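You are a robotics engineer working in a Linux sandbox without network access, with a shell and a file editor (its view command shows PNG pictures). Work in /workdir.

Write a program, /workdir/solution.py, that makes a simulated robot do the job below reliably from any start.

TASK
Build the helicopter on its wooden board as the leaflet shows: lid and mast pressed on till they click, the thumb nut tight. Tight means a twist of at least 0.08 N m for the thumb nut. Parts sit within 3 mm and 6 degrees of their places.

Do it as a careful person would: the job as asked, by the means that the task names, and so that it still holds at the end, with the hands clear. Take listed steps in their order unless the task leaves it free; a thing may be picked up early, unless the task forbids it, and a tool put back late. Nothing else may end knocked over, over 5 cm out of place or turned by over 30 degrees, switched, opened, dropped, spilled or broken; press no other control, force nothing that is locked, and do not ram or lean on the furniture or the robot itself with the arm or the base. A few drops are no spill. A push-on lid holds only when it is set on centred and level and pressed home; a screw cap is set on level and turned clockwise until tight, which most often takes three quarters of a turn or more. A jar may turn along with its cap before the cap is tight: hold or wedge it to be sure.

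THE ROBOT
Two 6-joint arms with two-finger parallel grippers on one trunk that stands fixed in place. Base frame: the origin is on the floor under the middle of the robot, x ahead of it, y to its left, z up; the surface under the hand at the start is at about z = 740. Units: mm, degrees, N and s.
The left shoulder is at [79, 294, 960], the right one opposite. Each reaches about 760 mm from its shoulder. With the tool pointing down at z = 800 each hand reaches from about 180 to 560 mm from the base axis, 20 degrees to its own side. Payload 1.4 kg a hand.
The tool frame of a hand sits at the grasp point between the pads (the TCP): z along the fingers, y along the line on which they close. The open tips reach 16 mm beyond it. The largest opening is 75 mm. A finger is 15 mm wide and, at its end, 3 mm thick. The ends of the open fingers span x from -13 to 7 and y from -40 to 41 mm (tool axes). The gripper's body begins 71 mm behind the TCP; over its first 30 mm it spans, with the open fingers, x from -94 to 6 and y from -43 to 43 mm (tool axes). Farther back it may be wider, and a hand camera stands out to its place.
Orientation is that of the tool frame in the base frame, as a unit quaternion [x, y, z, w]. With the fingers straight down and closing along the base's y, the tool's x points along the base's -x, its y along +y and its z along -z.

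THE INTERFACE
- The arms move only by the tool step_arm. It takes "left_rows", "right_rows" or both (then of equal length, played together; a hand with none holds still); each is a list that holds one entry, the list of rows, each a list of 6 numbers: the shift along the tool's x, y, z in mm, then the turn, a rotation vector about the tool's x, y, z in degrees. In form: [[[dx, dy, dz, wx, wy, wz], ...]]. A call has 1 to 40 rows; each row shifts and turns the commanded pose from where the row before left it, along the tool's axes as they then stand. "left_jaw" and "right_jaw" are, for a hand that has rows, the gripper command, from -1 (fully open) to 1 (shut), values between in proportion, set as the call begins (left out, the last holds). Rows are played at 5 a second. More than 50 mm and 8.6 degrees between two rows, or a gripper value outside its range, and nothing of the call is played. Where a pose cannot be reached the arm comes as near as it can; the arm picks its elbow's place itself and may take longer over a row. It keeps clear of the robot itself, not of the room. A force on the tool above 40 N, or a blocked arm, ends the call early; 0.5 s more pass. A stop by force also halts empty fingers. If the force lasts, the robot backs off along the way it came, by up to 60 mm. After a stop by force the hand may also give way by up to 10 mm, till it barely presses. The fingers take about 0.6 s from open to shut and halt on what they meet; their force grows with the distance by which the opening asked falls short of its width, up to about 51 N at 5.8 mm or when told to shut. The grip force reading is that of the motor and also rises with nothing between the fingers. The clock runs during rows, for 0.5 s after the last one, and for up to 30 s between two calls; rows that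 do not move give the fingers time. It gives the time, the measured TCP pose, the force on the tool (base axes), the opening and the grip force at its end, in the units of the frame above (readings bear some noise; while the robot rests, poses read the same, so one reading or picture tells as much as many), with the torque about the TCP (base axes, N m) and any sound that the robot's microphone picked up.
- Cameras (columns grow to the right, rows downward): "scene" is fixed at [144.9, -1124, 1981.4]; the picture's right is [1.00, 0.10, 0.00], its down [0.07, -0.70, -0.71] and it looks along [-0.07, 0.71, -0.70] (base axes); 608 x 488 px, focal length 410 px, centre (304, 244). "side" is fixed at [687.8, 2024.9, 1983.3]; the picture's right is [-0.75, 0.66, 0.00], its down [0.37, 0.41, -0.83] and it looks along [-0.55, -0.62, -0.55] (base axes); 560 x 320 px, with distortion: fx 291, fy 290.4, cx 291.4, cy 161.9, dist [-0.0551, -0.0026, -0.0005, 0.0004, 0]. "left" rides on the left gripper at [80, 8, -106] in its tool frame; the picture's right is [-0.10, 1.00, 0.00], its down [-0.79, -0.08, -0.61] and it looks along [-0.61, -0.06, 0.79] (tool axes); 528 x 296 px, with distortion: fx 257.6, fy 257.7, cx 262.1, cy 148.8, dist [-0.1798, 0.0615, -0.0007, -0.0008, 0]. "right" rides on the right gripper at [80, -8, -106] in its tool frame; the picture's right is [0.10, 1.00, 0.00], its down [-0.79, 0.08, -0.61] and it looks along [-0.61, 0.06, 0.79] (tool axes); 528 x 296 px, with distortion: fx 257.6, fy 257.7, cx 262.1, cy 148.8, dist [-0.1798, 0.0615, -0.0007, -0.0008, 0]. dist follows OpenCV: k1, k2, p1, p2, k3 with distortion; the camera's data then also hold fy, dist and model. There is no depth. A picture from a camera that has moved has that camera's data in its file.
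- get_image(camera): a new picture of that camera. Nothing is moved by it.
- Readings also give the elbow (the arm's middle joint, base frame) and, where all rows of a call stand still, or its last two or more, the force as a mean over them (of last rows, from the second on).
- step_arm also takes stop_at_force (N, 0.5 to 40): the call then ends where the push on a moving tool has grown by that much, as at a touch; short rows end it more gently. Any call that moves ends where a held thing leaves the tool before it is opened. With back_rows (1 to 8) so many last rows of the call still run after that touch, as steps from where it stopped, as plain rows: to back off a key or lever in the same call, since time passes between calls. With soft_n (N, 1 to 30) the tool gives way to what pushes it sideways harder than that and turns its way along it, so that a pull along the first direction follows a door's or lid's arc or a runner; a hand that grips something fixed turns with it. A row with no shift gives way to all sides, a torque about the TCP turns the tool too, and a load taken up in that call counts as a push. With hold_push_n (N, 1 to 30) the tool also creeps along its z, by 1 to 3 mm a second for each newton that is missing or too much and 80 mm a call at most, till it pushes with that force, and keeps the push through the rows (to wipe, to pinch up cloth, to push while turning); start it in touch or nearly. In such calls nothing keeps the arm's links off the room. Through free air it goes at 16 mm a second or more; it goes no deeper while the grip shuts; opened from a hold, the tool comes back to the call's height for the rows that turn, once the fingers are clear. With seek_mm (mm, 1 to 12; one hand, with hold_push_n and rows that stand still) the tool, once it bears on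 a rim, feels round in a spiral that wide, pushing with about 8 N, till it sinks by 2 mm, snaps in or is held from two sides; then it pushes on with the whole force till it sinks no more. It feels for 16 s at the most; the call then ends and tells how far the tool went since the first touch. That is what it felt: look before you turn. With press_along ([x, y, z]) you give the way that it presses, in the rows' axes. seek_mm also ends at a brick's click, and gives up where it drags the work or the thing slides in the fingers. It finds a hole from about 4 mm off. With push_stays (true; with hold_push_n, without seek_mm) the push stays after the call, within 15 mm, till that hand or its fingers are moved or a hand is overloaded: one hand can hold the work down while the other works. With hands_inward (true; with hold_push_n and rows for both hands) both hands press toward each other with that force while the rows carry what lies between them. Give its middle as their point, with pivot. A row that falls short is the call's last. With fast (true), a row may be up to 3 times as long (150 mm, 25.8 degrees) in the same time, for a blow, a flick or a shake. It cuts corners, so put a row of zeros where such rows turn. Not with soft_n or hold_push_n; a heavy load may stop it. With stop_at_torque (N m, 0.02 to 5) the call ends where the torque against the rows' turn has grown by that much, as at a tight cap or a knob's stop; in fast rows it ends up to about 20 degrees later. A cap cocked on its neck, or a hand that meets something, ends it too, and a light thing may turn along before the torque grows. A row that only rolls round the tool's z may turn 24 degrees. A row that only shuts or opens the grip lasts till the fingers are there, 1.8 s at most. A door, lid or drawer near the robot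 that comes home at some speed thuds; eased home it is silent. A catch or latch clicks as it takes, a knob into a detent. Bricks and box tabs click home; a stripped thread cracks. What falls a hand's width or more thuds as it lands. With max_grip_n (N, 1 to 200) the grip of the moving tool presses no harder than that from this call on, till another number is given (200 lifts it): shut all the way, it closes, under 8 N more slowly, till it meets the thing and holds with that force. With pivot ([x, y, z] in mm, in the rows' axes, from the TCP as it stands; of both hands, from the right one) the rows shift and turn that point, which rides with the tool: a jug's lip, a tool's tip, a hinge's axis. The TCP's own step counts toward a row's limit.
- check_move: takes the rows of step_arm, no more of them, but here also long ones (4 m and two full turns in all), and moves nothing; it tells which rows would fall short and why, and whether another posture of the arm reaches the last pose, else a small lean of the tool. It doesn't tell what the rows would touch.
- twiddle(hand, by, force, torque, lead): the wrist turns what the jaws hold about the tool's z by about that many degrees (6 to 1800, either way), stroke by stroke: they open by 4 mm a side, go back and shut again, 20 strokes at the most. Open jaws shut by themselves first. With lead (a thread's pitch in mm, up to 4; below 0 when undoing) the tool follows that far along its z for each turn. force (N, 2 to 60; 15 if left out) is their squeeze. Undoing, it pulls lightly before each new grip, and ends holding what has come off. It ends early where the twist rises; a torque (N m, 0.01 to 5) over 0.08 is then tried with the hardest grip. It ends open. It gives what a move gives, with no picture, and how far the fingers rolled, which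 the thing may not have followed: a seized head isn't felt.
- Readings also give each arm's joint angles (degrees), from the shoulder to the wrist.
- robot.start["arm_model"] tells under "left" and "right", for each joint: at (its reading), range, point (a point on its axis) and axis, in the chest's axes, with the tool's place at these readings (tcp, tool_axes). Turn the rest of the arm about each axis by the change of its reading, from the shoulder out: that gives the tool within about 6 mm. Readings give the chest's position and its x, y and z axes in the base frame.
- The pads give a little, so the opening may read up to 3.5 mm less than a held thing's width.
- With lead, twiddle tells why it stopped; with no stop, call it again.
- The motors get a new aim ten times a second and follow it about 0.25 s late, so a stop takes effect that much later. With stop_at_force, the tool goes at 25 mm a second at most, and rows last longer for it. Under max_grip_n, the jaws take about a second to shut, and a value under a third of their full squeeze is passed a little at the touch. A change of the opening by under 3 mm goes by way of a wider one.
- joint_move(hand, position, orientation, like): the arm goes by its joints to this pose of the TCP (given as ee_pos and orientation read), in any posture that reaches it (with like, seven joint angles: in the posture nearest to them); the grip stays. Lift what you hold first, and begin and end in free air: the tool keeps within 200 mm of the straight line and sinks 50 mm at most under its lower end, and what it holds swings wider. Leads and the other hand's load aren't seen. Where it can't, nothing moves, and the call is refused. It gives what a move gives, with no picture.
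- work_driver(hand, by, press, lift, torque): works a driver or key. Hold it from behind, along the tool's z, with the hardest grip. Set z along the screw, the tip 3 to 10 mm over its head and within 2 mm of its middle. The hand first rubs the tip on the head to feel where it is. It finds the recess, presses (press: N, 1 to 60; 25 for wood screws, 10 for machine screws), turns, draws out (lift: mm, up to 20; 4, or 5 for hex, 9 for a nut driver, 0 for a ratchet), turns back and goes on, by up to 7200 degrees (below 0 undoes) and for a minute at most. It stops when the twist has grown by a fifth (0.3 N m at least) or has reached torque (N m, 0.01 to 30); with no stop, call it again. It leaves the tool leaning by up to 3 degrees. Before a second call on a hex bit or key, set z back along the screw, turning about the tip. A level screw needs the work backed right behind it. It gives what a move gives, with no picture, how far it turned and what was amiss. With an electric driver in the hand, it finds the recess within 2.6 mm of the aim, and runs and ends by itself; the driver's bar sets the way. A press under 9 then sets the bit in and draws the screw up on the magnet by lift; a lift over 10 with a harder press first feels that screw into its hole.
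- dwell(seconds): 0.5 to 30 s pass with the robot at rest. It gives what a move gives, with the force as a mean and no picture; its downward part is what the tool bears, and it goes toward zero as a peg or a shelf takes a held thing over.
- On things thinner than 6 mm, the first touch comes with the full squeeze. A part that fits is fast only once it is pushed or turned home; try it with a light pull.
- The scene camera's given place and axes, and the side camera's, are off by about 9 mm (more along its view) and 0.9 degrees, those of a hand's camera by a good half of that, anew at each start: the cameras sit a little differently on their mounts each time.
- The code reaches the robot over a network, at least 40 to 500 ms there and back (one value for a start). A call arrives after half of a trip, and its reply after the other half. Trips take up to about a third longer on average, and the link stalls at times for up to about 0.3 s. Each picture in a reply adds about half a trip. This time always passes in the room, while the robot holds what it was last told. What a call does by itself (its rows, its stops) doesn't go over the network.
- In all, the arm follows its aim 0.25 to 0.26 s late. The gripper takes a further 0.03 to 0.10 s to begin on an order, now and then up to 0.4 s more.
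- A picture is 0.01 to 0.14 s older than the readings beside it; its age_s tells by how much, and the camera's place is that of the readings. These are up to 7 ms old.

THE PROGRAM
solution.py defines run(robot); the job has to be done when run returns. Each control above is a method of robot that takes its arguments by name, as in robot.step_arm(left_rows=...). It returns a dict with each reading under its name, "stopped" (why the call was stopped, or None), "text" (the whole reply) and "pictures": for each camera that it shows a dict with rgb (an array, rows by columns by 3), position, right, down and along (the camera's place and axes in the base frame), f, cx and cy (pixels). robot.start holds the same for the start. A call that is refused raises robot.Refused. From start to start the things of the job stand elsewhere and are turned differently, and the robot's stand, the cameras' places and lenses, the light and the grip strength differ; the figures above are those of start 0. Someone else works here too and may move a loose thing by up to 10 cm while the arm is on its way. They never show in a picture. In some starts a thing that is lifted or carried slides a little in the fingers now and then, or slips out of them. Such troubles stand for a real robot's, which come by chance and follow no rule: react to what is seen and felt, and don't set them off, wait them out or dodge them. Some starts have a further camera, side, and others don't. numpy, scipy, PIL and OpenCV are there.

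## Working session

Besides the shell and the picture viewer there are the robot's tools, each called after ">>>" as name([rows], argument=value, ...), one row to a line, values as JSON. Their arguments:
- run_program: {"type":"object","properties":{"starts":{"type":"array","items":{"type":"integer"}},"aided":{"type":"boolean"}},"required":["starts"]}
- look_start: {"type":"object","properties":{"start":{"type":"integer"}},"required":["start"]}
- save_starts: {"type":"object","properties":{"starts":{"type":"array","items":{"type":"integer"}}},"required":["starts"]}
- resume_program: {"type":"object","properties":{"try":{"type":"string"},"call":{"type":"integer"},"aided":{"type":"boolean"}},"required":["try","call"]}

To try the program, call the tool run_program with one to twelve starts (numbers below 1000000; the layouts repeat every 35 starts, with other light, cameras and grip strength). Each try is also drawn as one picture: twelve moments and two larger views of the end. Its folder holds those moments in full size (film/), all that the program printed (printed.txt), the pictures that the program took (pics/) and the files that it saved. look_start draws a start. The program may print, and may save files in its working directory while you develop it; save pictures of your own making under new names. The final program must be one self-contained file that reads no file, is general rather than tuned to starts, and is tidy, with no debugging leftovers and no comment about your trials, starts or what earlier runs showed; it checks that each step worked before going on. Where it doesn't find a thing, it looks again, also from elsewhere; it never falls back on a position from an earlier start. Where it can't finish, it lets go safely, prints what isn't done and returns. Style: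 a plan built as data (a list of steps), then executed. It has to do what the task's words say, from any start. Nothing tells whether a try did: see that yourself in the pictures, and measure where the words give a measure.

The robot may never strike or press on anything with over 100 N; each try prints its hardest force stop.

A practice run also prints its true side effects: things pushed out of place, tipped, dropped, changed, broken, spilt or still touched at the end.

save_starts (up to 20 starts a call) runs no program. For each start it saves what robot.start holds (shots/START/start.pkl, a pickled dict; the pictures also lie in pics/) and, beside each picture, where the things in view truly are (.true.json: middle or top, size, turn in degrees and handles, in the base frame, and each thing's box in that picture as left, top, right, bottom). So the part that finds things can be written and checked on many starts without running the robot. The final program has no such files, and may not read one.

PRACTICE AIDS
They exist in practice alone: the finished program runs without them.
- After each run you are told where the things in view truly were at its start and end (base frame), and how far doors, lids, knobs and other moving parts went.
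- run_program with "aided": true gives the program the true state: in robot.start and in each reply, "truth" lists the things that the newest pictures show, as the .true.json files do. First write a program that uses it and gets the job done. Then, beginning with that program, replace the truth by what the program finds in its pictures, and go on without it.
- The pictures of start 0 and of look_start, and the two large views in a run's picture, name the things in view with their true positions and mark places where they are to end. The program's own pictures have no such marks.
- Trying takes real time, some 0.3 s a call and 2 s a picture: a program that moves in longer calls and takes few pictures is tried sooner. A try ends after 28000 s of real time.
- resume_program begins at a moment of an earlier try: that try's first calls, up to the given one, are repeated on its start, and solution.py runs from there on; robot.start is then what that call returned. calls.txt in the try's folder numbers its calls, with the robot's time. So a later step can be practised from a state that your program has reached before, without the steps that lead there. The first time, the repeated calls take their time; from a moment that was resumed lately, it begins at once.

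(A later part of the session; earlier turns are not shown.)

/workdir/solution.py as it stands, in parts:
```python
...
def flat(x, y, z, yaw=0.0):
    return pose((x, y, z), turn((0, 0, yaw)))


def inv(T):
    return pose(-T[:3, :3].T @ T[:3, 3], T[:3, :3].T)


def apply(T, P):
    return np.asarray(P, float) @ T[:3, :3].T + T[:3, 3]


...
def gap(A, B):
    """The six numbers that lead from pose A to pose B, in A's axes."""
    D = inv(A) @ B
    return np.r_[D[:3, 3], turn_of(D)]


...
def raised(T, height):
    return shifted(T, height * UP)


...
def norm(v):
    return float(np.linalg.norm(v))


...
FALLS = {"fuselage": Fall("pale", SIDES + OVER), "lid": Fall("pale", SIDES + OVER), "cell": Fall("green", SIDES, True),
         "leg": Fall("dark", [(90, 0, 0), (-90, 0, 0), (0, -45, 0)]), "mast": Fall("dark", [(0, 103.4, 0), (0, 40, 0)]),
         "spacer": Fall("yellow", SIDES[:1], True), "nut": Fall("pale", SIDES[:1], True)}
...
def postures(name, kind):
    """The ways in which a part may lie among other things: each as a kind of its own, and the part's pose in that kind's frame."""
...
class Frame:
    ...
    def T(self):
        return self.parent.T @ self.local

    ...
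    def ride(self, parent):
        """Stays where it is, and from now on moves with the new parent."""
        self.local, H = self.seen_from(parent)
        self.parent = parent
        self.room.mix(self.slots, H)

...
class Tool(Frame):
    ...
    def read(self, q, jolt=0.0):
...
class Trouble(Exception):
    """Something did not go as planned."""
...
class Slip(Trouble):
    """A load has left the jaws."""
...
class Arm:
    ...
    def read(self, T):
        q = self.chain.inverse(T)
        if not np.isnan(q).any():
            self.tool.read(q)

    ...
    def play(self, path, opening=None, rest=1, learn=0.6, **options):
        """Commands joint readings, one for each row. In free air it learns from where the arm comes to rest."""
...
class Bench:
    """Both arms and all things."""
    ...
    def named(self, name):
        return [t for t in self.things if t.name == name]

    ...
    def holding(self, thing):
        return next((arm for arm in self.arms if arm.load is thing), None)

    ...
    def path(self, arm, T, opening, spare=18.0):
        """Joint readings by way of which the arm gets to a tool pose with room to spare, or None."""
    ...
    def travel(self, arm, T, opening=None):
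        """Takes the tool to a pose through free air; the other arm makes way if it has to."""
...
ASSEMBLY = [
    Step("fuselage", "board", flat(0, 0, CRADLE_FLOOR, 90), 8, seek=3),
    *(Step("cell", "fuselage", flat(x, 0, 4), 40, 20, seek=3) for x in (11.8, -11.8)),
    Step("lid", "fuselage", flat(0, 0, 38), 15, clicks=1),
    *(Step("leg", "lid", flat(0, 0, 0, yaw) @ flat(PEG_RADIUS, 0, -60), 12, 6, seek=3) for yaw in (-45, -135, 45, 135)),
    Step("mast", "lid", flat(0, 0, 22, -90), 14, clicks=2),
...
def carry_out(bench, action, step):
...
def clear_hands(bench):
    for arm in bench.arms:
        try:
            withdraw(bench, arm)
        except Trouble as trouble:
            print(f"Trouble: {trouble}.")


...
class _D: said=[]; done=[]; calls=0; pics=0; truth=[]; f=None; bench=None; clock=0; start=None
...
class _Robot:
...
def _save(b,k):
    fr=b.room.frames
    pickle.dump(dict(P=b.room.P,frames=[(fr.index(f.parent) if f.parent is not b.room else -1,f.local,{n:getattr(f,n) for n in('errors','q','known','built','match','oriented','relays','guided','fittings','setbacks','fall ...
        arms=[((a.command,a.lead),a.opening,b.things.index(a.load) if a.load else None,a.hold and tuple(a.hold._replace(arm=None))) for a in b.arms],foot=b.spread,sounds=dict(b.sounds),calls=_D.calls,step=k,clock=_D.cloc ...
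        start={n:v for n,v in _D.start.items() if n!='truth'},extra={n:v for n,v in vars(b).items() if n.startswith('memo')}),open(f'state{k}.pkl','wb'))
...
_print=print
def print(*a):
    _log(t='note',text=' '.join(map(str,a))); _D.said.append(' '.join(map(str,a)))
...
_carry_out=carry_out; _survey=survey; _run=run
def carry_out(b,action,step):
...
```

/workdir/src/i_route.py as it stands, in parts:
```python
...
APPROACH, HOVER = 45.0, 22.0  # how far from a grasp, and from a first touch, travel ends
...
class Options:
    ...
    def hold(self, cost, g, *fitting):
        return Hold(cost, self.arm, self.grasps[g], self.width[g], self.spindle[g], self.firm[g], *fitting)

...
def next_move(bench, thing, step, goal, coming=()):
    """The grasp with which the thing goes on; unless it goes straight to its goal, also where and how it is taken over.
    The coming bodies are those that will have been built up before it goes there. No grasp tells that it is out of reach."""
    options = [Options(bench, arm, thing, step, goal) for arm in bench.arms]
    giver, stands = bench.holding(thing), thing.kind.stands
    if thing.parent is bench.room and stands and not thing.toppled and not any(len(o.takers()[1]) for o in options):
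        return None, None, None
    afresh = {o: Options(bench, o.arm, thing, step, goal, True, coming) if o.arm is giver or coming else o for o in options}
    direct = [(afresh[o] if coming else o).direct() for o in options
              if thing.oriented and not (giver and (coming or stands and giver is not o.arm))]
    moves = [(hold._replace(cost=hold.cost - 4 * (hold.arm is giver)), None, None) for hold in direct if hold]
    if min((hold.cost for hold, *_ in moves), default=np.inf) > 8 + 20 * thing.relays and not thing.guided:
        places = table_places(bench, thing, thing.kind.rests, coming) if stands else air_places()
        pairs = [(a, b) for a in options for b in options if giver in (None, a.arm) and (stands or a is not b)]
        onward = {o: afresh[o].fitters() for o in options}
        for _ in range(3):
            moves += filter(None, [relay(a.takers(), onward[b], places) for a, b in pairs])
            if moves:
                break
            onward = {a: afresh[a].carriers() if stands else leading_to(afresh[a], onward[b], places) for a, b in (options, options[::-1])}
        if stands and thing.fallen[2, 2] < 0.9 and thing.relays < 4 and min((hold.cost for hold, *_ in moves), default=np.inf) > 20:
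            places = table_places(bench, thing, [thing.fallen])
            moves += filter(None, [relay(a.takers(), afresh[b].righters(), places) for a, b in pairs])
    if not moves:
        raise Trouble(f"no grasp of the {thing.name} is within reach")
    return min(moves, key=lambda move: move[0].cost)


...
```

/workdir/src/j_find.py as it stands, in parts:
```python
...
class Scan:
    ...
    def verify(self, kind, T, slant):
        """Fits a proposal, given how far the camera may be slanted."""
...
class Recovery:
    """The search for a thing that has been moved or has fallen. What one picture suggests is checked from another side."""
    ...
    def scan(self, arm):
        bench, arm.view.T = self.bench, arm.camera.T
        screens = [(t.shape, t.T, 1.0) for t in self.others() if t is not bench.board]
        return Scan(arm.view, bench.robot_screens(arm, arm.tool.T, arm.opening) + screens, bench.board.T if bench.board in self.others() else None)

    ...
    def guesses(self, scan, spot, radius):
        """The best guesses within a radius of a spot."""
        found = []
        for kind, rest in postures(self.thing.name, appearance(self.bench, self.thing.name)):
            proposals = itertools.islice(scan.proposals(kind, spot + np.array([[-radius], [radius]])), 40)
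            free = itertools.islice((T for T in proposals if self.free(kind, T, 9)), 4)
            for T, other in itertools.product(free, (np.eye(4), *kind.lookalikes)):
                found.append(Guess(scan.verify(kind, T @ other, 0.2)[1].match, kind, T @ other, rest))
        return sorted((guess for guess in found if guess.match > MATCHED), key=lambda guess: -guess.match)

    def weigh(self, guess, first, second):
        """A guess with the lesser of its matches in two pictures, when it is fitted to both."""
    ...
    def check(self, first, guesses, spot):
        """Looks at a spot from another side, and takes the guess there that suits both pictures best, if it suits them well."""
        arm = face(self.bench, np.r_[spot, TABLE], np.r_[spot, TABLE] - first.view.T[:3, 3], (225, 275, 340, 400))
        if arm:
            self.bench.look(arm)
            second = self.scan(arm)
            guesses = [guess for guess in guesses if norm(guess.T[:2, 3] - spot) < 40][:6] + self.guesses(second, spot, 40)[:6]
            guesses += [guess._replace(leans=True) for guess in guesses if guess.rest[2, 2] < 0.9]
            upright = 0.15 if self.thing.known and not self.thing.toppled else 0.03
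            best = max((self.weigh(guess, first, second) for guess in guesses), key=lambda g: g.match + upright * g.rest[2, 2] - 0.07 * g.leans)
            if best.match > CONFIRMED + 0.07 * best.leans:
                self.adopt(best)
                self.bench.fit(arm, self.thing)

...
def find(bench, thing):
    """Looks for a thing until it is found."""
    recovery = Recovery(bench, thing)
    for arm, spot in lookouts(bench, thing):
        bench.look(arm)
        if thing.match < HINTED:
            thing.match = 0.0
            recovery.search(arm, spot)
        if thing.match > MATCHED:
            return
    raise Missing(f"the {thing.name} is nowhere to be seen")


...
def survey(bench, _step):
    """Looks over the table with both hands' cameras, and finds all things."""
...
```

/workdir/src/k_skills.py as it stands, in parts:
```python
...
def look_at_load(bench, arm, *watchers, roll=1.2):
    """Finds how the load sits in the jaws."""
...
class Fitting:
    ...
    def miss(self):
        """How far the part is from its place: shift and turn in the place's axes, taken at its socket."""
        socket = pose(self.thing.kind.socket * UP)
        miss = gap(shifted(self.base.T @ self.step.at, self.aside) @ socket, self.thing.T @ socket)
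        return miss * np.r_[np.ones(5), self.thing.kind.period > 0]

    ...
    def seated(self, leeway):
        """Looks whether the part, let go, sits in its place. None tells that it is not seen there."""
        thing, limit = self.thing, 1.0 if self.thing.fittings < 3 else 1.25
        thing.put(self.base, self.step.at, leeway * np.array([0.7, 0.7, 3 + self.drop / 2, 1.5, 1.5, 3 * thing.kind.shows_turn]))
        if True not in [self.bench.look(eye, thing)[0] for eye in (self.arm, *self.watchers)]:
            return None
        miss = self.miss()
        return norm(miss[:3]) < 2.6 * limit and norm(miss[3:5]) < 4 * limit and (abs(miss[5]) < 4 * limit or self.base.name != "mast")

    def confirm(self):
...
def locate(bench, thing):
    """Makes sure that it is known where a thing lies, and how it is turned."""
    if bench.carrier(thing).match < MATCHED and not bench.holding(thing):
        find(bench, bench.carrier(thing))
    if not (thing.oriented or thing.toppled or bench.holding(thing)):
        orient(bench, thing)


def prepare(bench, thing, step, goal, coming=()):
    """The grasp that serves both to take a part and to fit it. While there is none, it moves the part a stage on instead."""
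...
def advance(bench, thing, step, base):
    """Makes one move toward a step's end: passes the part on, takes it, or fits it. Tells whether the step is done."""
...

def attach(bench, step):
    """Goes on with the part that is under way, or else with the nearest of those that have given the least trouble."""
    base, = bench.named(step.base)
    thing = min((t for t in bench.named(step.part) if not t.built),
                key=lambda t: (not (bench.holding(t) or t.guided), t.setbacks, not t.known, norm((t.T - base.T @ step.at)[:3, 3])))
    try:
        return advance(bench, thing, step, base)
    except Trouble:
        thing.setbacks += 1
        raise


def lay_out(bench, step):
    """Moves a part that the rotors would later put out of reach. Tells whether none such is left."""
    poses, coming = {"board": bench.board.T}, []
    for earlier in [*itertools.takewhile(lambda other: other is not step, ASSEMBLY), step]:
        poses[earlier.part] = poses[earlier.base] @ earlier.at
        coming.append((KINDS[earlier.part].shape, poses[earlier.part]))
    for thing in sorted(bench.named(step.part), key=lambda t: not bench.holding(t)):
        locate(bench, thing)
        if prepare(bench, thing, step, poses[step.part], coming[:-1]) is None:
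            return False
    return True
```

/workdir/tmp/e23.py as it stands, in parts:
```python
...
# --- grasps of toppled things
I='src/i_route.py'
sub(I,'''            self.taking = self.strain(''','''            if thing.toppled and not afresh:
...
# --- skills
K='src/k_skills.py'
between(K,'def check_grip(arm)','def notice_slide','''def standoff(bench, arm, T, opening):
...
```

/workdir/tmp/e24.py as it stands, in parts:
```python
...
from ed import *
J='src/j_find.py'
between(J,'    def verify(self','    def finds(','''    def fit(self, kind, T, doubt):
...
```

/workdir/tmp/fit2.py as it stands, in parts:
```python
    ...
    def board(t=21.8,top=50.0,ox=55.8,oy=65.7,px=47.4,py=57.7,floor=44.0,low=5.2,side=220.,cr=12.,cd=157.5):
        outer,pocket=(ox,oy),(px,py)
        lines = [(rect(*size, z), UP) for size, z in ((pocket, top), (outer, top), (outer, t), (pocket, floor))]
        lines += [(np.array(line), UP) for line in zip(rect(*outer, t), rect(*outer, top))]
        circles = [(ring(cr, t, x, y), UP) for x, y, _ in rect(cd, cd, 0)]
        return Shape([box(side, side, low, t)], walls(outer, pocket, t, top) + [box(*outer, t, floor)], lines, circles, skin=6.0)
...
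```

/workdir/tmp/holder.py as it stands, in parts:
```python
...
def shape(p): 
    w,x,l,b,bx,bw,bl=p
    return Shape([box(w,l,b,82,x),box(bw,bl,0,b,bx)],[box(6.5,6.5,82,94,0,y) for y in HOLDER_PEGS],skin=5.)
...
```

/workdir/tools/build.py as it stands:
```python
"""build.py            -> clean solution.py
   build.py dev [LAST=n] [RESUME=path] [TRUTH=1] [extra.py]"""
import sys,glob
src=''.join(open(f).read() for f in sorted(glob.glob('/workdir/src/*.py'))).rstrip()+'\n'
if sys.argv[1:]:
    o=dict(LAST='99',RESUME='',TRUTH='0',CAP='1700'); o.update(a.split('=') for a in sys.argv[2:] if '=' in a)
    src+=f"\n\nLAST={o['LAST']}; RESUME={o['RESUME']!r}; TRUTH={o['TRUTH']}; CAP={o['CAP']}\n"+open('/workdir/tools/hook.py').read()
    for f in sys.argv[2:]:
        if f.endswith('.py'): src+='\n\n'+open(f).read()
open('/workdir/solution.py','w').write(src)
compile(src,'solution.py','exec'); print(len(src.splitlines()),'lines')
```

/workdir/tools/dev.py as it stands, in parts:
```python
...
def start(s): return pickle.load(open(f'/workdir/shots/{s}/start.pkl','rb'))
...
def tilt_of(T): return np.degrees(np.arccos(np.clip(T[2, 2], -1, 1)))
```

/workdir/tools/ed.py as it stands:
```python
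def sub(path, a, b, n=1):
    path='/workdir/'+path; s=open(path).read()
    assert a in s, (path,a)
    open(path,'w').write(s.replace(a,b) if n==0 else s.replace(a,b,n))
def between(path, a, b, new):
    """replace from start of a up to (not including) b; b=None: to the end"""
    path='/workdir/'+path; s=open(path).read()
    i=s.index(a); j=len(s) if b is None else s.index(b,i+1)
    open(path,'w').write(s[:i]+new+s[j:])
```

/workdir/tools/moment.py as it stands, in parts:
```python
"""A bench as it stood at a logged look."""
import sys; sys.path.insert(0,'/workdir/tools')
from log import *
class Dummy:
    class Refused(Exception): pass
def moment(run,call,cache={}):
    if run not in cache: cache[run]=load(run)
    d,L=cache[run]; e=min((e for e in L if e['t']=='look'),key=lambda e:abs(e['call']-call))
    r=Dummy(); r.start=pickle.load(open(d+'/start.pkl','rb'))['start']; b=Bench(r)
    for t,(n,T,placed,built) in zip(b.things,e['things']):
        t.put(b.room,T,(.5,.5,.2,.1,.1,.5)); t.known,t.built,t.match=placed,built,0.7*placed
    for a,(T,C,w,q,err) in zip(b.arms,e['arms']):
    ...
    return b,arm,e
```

```bash
cd /workdir; cat tmp/xdrop.py; sed -n 80,140p tools/hook.py; sed -n 95,182p src/f_world.py
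```

```text
def _goal(b,name):
    poses={'board':b.board.T}
    for s in ASSEMBLY:
        poses[s.part]=poses[s.base]@s.at
        if s.part==name: return s,poses[name]
def _drop(b,name,rng):
    step,goal=_goal(b,name); thing=b.named(name)[0]; locate(b,thing)
    hold,_,_=next_move(b,thing,step,goal); take(b,hold,thing); arm=hold.arm
    P=table_places(b,thing,thing.kind.rests); P=P[(P[:,0,3]>280)&(P[:,0,3]<480)&(np.abs(P[:,1,3])<330)]
    for T in rng.permutation(P)[:400]:
        T=raised(T,rng.uniform(70,130))@step_of(np.r_[0,0,0,rng.normal(0,14,3)])@inv(thing.local)
        if np.isfinite(arm.strain(T)) and b.path(arm,T,arm.opening): break
    b.travel(arm,T); arm.load=None; thing.ride(b.room); thing.known,thing.match=False,0.
    arm.glide(shifted(T,np.r_[rng.normal(0,12,2),12]),8,opening=hold.width+20,learn=0); arm.play([],rest=5)
    print('dropped',name,apply(thing.T,thing.shape.middle).round(),'call',_D.calls)
    def again(b,step):
        locate(b,thing); hold=prepare(b,thing,step,goal)
        if hold is None: return False
        if hold.arm.load is not thing: take(b,hold,thing)
        print('has',name,'seen',look_at_load(b,hold.arm),f'match {thing.match:.2f} off',gap(inv(hold.grasp),thing.local).round(1),'call',_D.calls); return True
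    _carry_out(b,again,step); clear_hands(b)
def run(robot):
    _D.f=open('log.pkl','wb'); _D.state=None; _D.calls0=_D.calls=0; _D.start=robot.start; _D.truth=robot.start.get('truth',[])
    pickle.dump({'start':{n:v for n,v in _D.start.items() if n!='truth'}},open('start.pkl','wb'))
    b=Bench(_Robot(robot,_D.start)); survey(b,None); _save(b,0)
    k=int(os.getcwd()[-1]) if os.getcwd()[-1].isdigit() else 0
    k=int(abs(b.board.T[1,3]))//7; rng=np.random.default_rng(k)
    for name in (['leg','cell','spacer','mast','nut'],['leg','cell','lid','mast','spacer'],['leg','fuselage','cell','nut','red rotor'])[k%3]:
        try: _drop(b,name,rng)
        except Trouble as e: print('FAILED',name,e); clear_hands(b)
        except SystemExit: break
    _print('\n'.join(s[:110] for s in _D.said[1:])); _print('calls',_D.calls,'cpu',time.process_time())
def survey(b,step):
    _D.bench=b
    if _D.state: _restore(b,_D.state)
    else:
        _survey(b,step); print('surveyed',_D.calls,f'cpu {time.process_time():.0f}',*[f'{t.name[:4]} {t.match:.2f}' for t in b.things if t.kind.marks]); _log(t='survey',**_snap(b))
    return True
_accept=accept
def accept(b,arm,name,T,fit):
    _accept(b,arm,name,T,fit); _log(t='accept',name=name,T=T,match=fit.match,n=arm.shot)
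_weigh=Recovery.weigh
def _weigh2(s,g,a,c):
    w=_weigh(s,g,a,c); _log(t='weigh',name=s.thing.name,single=g.match,match=w.match,T=w.T,up=w.rest[2,2],leans=w.leans); return w
Recovery.weigh=_weigh2
_adopt=Recovery.adopt
def _adopt2(s,g):
    _adopt(s,g); print(f"Found: {s.thing.name} {g.match:.2f} up {g.rest[2,2]:.1f} {'leans' if g.leans else ''} at {g.T[:3,3].round()}")
Recovery.adopt=_adopt2
def run(robot):
    _D.f=open('log.pkl','wb'); _D.state=pickle.load(open(RESUME,'rb')) if RESUME else None
    _D.first=_D.state['step'] if RESUME else 0; _D.calls0=_D.calls=_D.state['calls'] if RESUME else 0
    _D.start=_D.state['start'] if RESUME else robot.start; _D.truth=robot.start.get('truth',[])
    pickle.dump({'start':{n:v for n,v in _D.start.items() if n!='truth'}},open('start.pkl','wb'))
    try: _run(_Robot(robot,_D.start))
    except SystemExit: print('CAP reached')
    _print(f"last step {_D.done[-1:]} calls {_D.calls} pics {_D.pics} t {_D.clock:.0f} cpu {time.process_time():.0f} troubles {sum('Trouble' in s for s in _D.said)} held {sum('held up' in s for s in _D.said)} {dict(_D.bench.sounds)} | {_D.said[-1]}")
        P = P - gain @ info @ H @ P
        self.room.P = (P + P.T) / 2

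    def pin(self, other, T, sigma, about=np.eye(4)):
        """Takes in that it lies at T within the other frame, so closely in the axes of a pose within its own."""
        C = carry(about) / np.array(sigma)[:, None]
        self.observe(other, T, C.T @ C)


class Tool(Frame):
    """Where a tool truly is. The readings miss the joints' zeros, their sag, and play that changes as the arm moves."""
    ZEROS, SAG = (1, 1, 1, 3, 3, 3), (0.3, 0.3, 2, 2)
    PLAY = np.array([0.15, 0.08, 0.08, 0.15, 0.2, 0.2, 0.4, 0.4, 0.4, 0.1, 0.1, 0.1])

    def __init__(self, room, chain, q):
        self.chain, self.q, self.errors = chain, q, np.zeros(22)
        self.foot = pose(chain.point[0])
        base = Frame(room, self.foot, (8, 8, 6, 0.6, 0.6, 0.1))
        super().__init__(base, self.model(q), np.r_[self.ZEROS, self.SAG, self.PLAY])

    def bend(self, q):
        """By how much the joints differ from their readings."""
        return self.errors[:6] + np.r_[0, self.errors[6:10], 0] * self.chain.weight(q) + self.errors[10:16]

    def model(self, q):
        return inv(self.foot) @ self.chain.forward(q + self.bend(q)) @ step_of(self.errors[16:])

    def own_slope(self):
        J = self.chain.jacobian(self.q + self.bend(self.q))
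        return np.c_[J, (J * self.chain.weight(self.q))[:, 1:5], J, np.eye(6)]

    def correct(self, step):
        self.errors += step
        self.local = self.model(self.q)

    def read(self, q, jolt=0.0):
        change = np.abs(q - self.q)
        keep = np.full(12, np.exp(-change.max() / 15 - jolt))
        keep[0] *= np.exp(-change[0] / 0.7)
        slots = self.slots[10:]
        self.room.mix(slots, keep[:, None] * np.eye(STATES)[slots], np.diag((1 - keep ** 2) * self.PLAY ** 2))
        self.errors[10:] *= keep
        self.q, self.local = q, self.model(q)

    def at(self, q):
        return self.parent.T @ self.model(q)

    def roughly_for(self, T):
        """About the joint readings that put the tool at a pose, or at each of a stack of poses."""
        return self.chain.inverse(self.foot @ inv(self.parent.T) @ T @ inv(step_of(self.errors[16:]))) - self.errors[:6]

    def readings_for(self, T):
        true = self.roughly_for(T) + self.errors[:6]
        return true if np.isnan(true).any() else true - self.bend(true - self.bend(true))


class Thing(Frame):
    def __init__(self, room, name):
        super().__init__(room, np.eye(4), np.zeros(6))
        self.name, self.kind, self.shape = name, KINDS[name], KINDS[name].shape
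        self.known = self.built = False
        self.guided = False  # whether it is in its guide, but not yet home
        self.oriented, self.relays, self.fittings, self.setbacks = True, 0, 0, 0
        self.match = 0.0  # the best that it has matched a picture since it was last missed
        self.fallen = self.kind.rests[0]  # how it lies on its side, if it has toppled
        self.lift = 25.0 if self.kind.stands else 35.0  # how far it is lifted straight up

    def bases(self):
        """The things on which it rides."""
        return [self.parent, *self.parent.bases()] if isinstance(self.parent, Thing) else []

    @property
    def toppled(self):
        return self.parent is self.room and self.T[2, 2] < 0.9

    def lies_at(self, T, mm, degrees):
        """It rests on level ground, about there."""
        self.put(self.room, T, np.zeros(6))
        sigma = (mm, mm, 0.5, 1, 1, degrees) if self.toppled else (mm, mm, 0.15, 0.1, 0.1, degrees if self.kind.period else 0)
        self.loosen(sigma, pose(R=T[:3, :3].T))
        self.known, self.guided = True, False

    def take_in(self, camera, fit):
        keep = np.r_[np.ones(5), self.kind.shows_turn]
        self.observe(camera, fit.expected, fit.info * np.outer(keep, keep), fit.pull * keep)
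        self.match = max(self.match, fit.match)
```

```bash
cd /workdir; export OMP_NUM_THREADS=1 OPENBLAS_NUM_THREADS=1; python - <<'E'
import sys; sys.path.insert(0,'tools')
from ed import *
sub('src/j_find.py','''        found = []
        for kind, rest in postures(''','''        found, slant = [], 0.2 if self.thing.known or self.thing.name in FALLS else 3.0
        for kind, rest in postures(''')
sub('src/j_find.py','scan.verify(kind, T @ other, 0.2)','scan.verify(kind, T @ other, slant)')
sub('src/j_find.py','for guess in guesses if guess.rest[2, 2] < 0.9]','for guess in guesses if guess.rest[2, 2] < 0.9 or not self.thing.known]')
sub('src/j_find.py','not self.thing.toppled else 0.03','not self.thing.toppled else 0.045')
sub('src/i_route.py','''    if not moves:
        raise Trouble(f"no grasp''','''    if not moves:
        if thing.toppled:
            thing.known, thing.match = False, 0.0
        raise Trouble(f"no grasp''')
sub('src/k_skills.py','''        return norm(miss[:3]) < 2.6 * limit and norm(miss[3:5]) < 4 * limit and (abs(miss[5]) < 4 * limit or self.base.name != "mast")
''','''        turned = self.base.name == "mast" and abs(miss[5]) > min(2.4 + 0.8 * thing.fittings, 5)
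        return norm(miss[:3]) < 2.6 * limit and norm(miss[3:5]) < 4 * limit and not turned
''')
E
cat > tmp/xdrop2.py <<'E'
class _X: armed=None; rng=None
_travel=Bench.travel
def _travel2(b,arm,T,opening=None):
    thing=arm.load
    if not(thing and thing is _X.armed): return _travel(b,arm,T,opening)
    _X.armed=None; path=b.path(arm,T,arm.opening) or b.path(arm,T,arm.opening,8.)
    if not path: return _travel(b,arm,T,opening)
    Q=np.vstack([np.linspace(a,c,max(2,int(np.abs(c-a).max()/3)),endpoint=False) for a,c in zip([arm.q,*path],path)]); k=int(_X.rng.uniform(.15,.8)*len(Q))
    if k>1: arm.play(Q[1:k+1],rest=0,learn=0)
    arm.load=None; thing.ride(b.room); thing.known,thing.guided,thing.match=False,False,0.
    arm.play(Q[k:k+3],arm.hold.width+16,rest=3,learn=0)
    print('dropped',thing.name,apply(thing.T,thing.shape.middle).round(),'call',_D.calls)
    raise Slip('staged')
Bench.travel=_travel2
_take=take
def take(b,hold,thing):
    _take(b,hold,thing)
    if _X.want==thing.name: _X.want=None; _X.armed=thing
def _goal(b,name):
    poses={'board':b.board.T}
    for s in ASSEMBLY:
        poses[s.part]=poses[s.base]@s.at
        if s.part==name: return s,poses[name]
def _drop(b,name):
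    step,goal=_goal(b,name); thing=b.named(name)[0]; _X.want=name
    def again(b,step):
        locate(b,thing); hold=prepare(b,thing,step,goal)
        if hold is None: return False
        if hold.arm.load is not thing: take(b,hold,thing)
        if _X.armed: b.travel(hold.arm,raised(goal,step.depth+HOVER)@flat(0,0,0,hold.spin)@hold.grasp)
        print('has',name,'seen',look_at_load(b,hold.arm),f'match {thing.match:.2f} off',gap(inv(hold.grasp),thing.local).round(1),'call',_D.calls); return True
    if not _carry_out(b,again,step): print('FAILED',name)
    clear_hands(b)
def run(robot):
    _D.f=open('log.pkl','wb'); _D.state=None; _D.calls0=_D.calls=0; _D.start=robot.start; _D.truth=robot.start.get('truth',[]); _D.first=0
    pickle.dump({'start':{n:v for n,v in _D.start.items() if n!='truth'}},open('start.pkl','wb'))
    b=Bench(_Robot(robot,_D.start)); survey(b,None); _save(b,0); _X.want=None
    k=int(abs(b.named('lid')[0].T[0,3]+b.named('nut')[0].T[1,3]*7))//25; _X.rng=np.random.default_rng(k)
    try:
        if k%5<2:
            for name in (['red rotor','panel','mast','blue rotor','nut','spacer'],['blue rotor','panel','red rotor','spacer','mast','nut'])[k%2]: _drop(b,name)
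        else:
            for i,step in enumerate(ASSEMBLY[:8]):
                _X.want=step.part if i in ((0,4,5,6,7),(3,4,5,6,7),(2,4,5,6,7))[k%3] else None
                if not carry_out(b,attach,step):
                    clear_hands(b)
                    if i<4: break
                    lost=[t for t in b.named('leg') if not t.built and t.parent is not b.holder]
                    for t in lost: t.setbacks=99
    except SystemExit: pass
    _print('\n'.join(s[:70] for s,_ in itertools.groupby(_D.said[1:]) if ' ok t=' not in s and 'staged' not in s)); _print('calls',_D.calls,'cpu',round(time.process_time()))
E
python tools/build.py dev CAP=420 tmp/xdrop2.py; python tools/names.py; grep -n "^CAP\|CAP=" solution.py | head -3
cat > tmp/t100.py <<'E'
import sys; sys.path.insert(0,'/workdir/tools')
from moment import *
import dev
S=[]
for c in (169,171):
    b,arm,e=moment('024_start142',c); t=b.named('lid')[0]; t.known=False; t.match=0
    R=Recovery(b,t); sc=R.scan(arm); S.append((sc,R.guesses(sc,np.array([390.,310]),40)))
G=S[0][1][:6]+S[1][1][:6]; G+=[g._replace(leans=True) for g in G]
W=sorted((R.weigh(g,S[0][0],S[1][0]) for g in G),key=lambda g:-(g.match+.045*g.rest[2,2]-.07*g.leans))
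for g in W[:7]: print(f"{g.match:.2f} up{g.rest[2,2]:.1f}{'L'*g.leans} {g.T[:3,3].round()} {tilt_of(g.T):.0f}")
E
python tmp/t100.py; head -20 tools/dev.py
```

```text
2671 lines
long lines 1
2514:LAST=99; RESUME=''; TRUTH=0; CAP=420
0.52 up1.0 [385. 315. 740.] 0
0.52 up1.0 [385. 315. 740.] 0
0.52 up1.0L [385. 315. 740.] 2
0.52 up1.0L [385. 315. 740.] 2
0.41 up-1.0 [385. 310. 740.] 0
0.36 up-1.0 [384. 311. 740.] 0
0.00 up0.0 [375. 313. 740.] 0
import sys,glob,pickle,json,os,time
sys.path.insert(0,'/workdir/tools')
_src=''.join(open(f).read() for f in sorted(glob.glob('/workdir/src/*.py')))
_f=f'/workdir/tmp/_all.py'
open(_f,'w').write(_src)
exec(compile(_src,_f,'exec'))
from mont import montage
from lay import things
np.set_printoptions(precision=2,suppress=True,linewidth=200)
def camT(p): return pose(p['position'],Rotation.from_matrix(np.c_[p['right'],p['down'],p['along']]).as_matrix())
def rd(r,h): return pose(r[h+'_ee_pos'],Rotation.from_quat(r[h+'_orientation']).as_matrix())
def start(s): return pickle.load(open(f'/workdir/shots/{s}/start.pkl','rb'))
def overlay(view,bodies,screens=(),scale=3,crop=None,gam=0.7,pad=15,size=None,dot=12):
    E=[Edges(view,s,T,[(a,b,-.15) for a,b in bodies if b is not T]+list(screens),most=700) for s,T in bodies]
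    im=(255*(view.rgb[:,:,::-1]/255)**gam).astype(np.uint8)
    x0=y0=0
    if crop is True:
        uv=np.vstack([e.uv for e in E[:1]])
        if len(uv)==0: uv=np.array([[0,0],[500,290]])
        lo=np.maximum(uv.min(0)-pad,0).astype(int); hi=np.minimum(uv.max(0)+pad,view.size).astype(int); crop=(*lo,*hi)
```

```bash
cd /workdir; export OMP_NUM_THREADS=1 OPENBLAS_NUM_THREADS=1; python - <<'E'
import sys; sys.path.insert(0,'tools')
from ed import *
sub('src/i_route.py','''        if thing.toppled:
            thing.known, thing.match = False, 0.0
''','''        thing.match *= not thing.toppled
''')
sub('src/j_find.py','''    """Looks for a thing until it is found."""
    recovery = Recovery(bench, thing)
''','''    """Looks for a thing until it is found. How a toppled one lies is judged afresh."""
    recovery, thing.known = Recovery(bench, thing), thing.known and not thing.toppled
''')
between('src/k_skills.py','def attach','def lay_out','''def attach(bench, step):
    """Goes on with the part that is under way. Else, of those that have given the least trouble, it takes a stray one or the nearest."""
    base, = bench.named(step.base)
    thing = min((t for t in bench.named(step.part) if not t.built), key=lambda t: (
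        not (bench.holding(t) or t.guided), t.setbacks, t.known and not t.toppled, norm((t.T - base.T @ step.at)[:3, 3])))
    try:
        return advance(bench, thing, step, base)
    except Trouble as trouble:
        thing.setbacks += not isinstance(trouble, Slip)
        raise


''')
E
python tools/build.py dev CAP=420 tmp/xdrop2.py; python tools/names.py; timeout 100 python tmp/t93.py 7 2 5 2>&1 | cut -c1-200 | tail -3; python -c "
import ast;ast.parse(open('solution.py').read())"
```

```text
2670 lines
long lines 1
124 leg at [304. 224. 740.] top·out -0.3 room 8: L13.2t18@27>relay 3s
123 leg at [ 298. -147.  740.] top·out -0.8 room 3: L10.9t30@47>relay 3s
{'leg': '2/2'}
```

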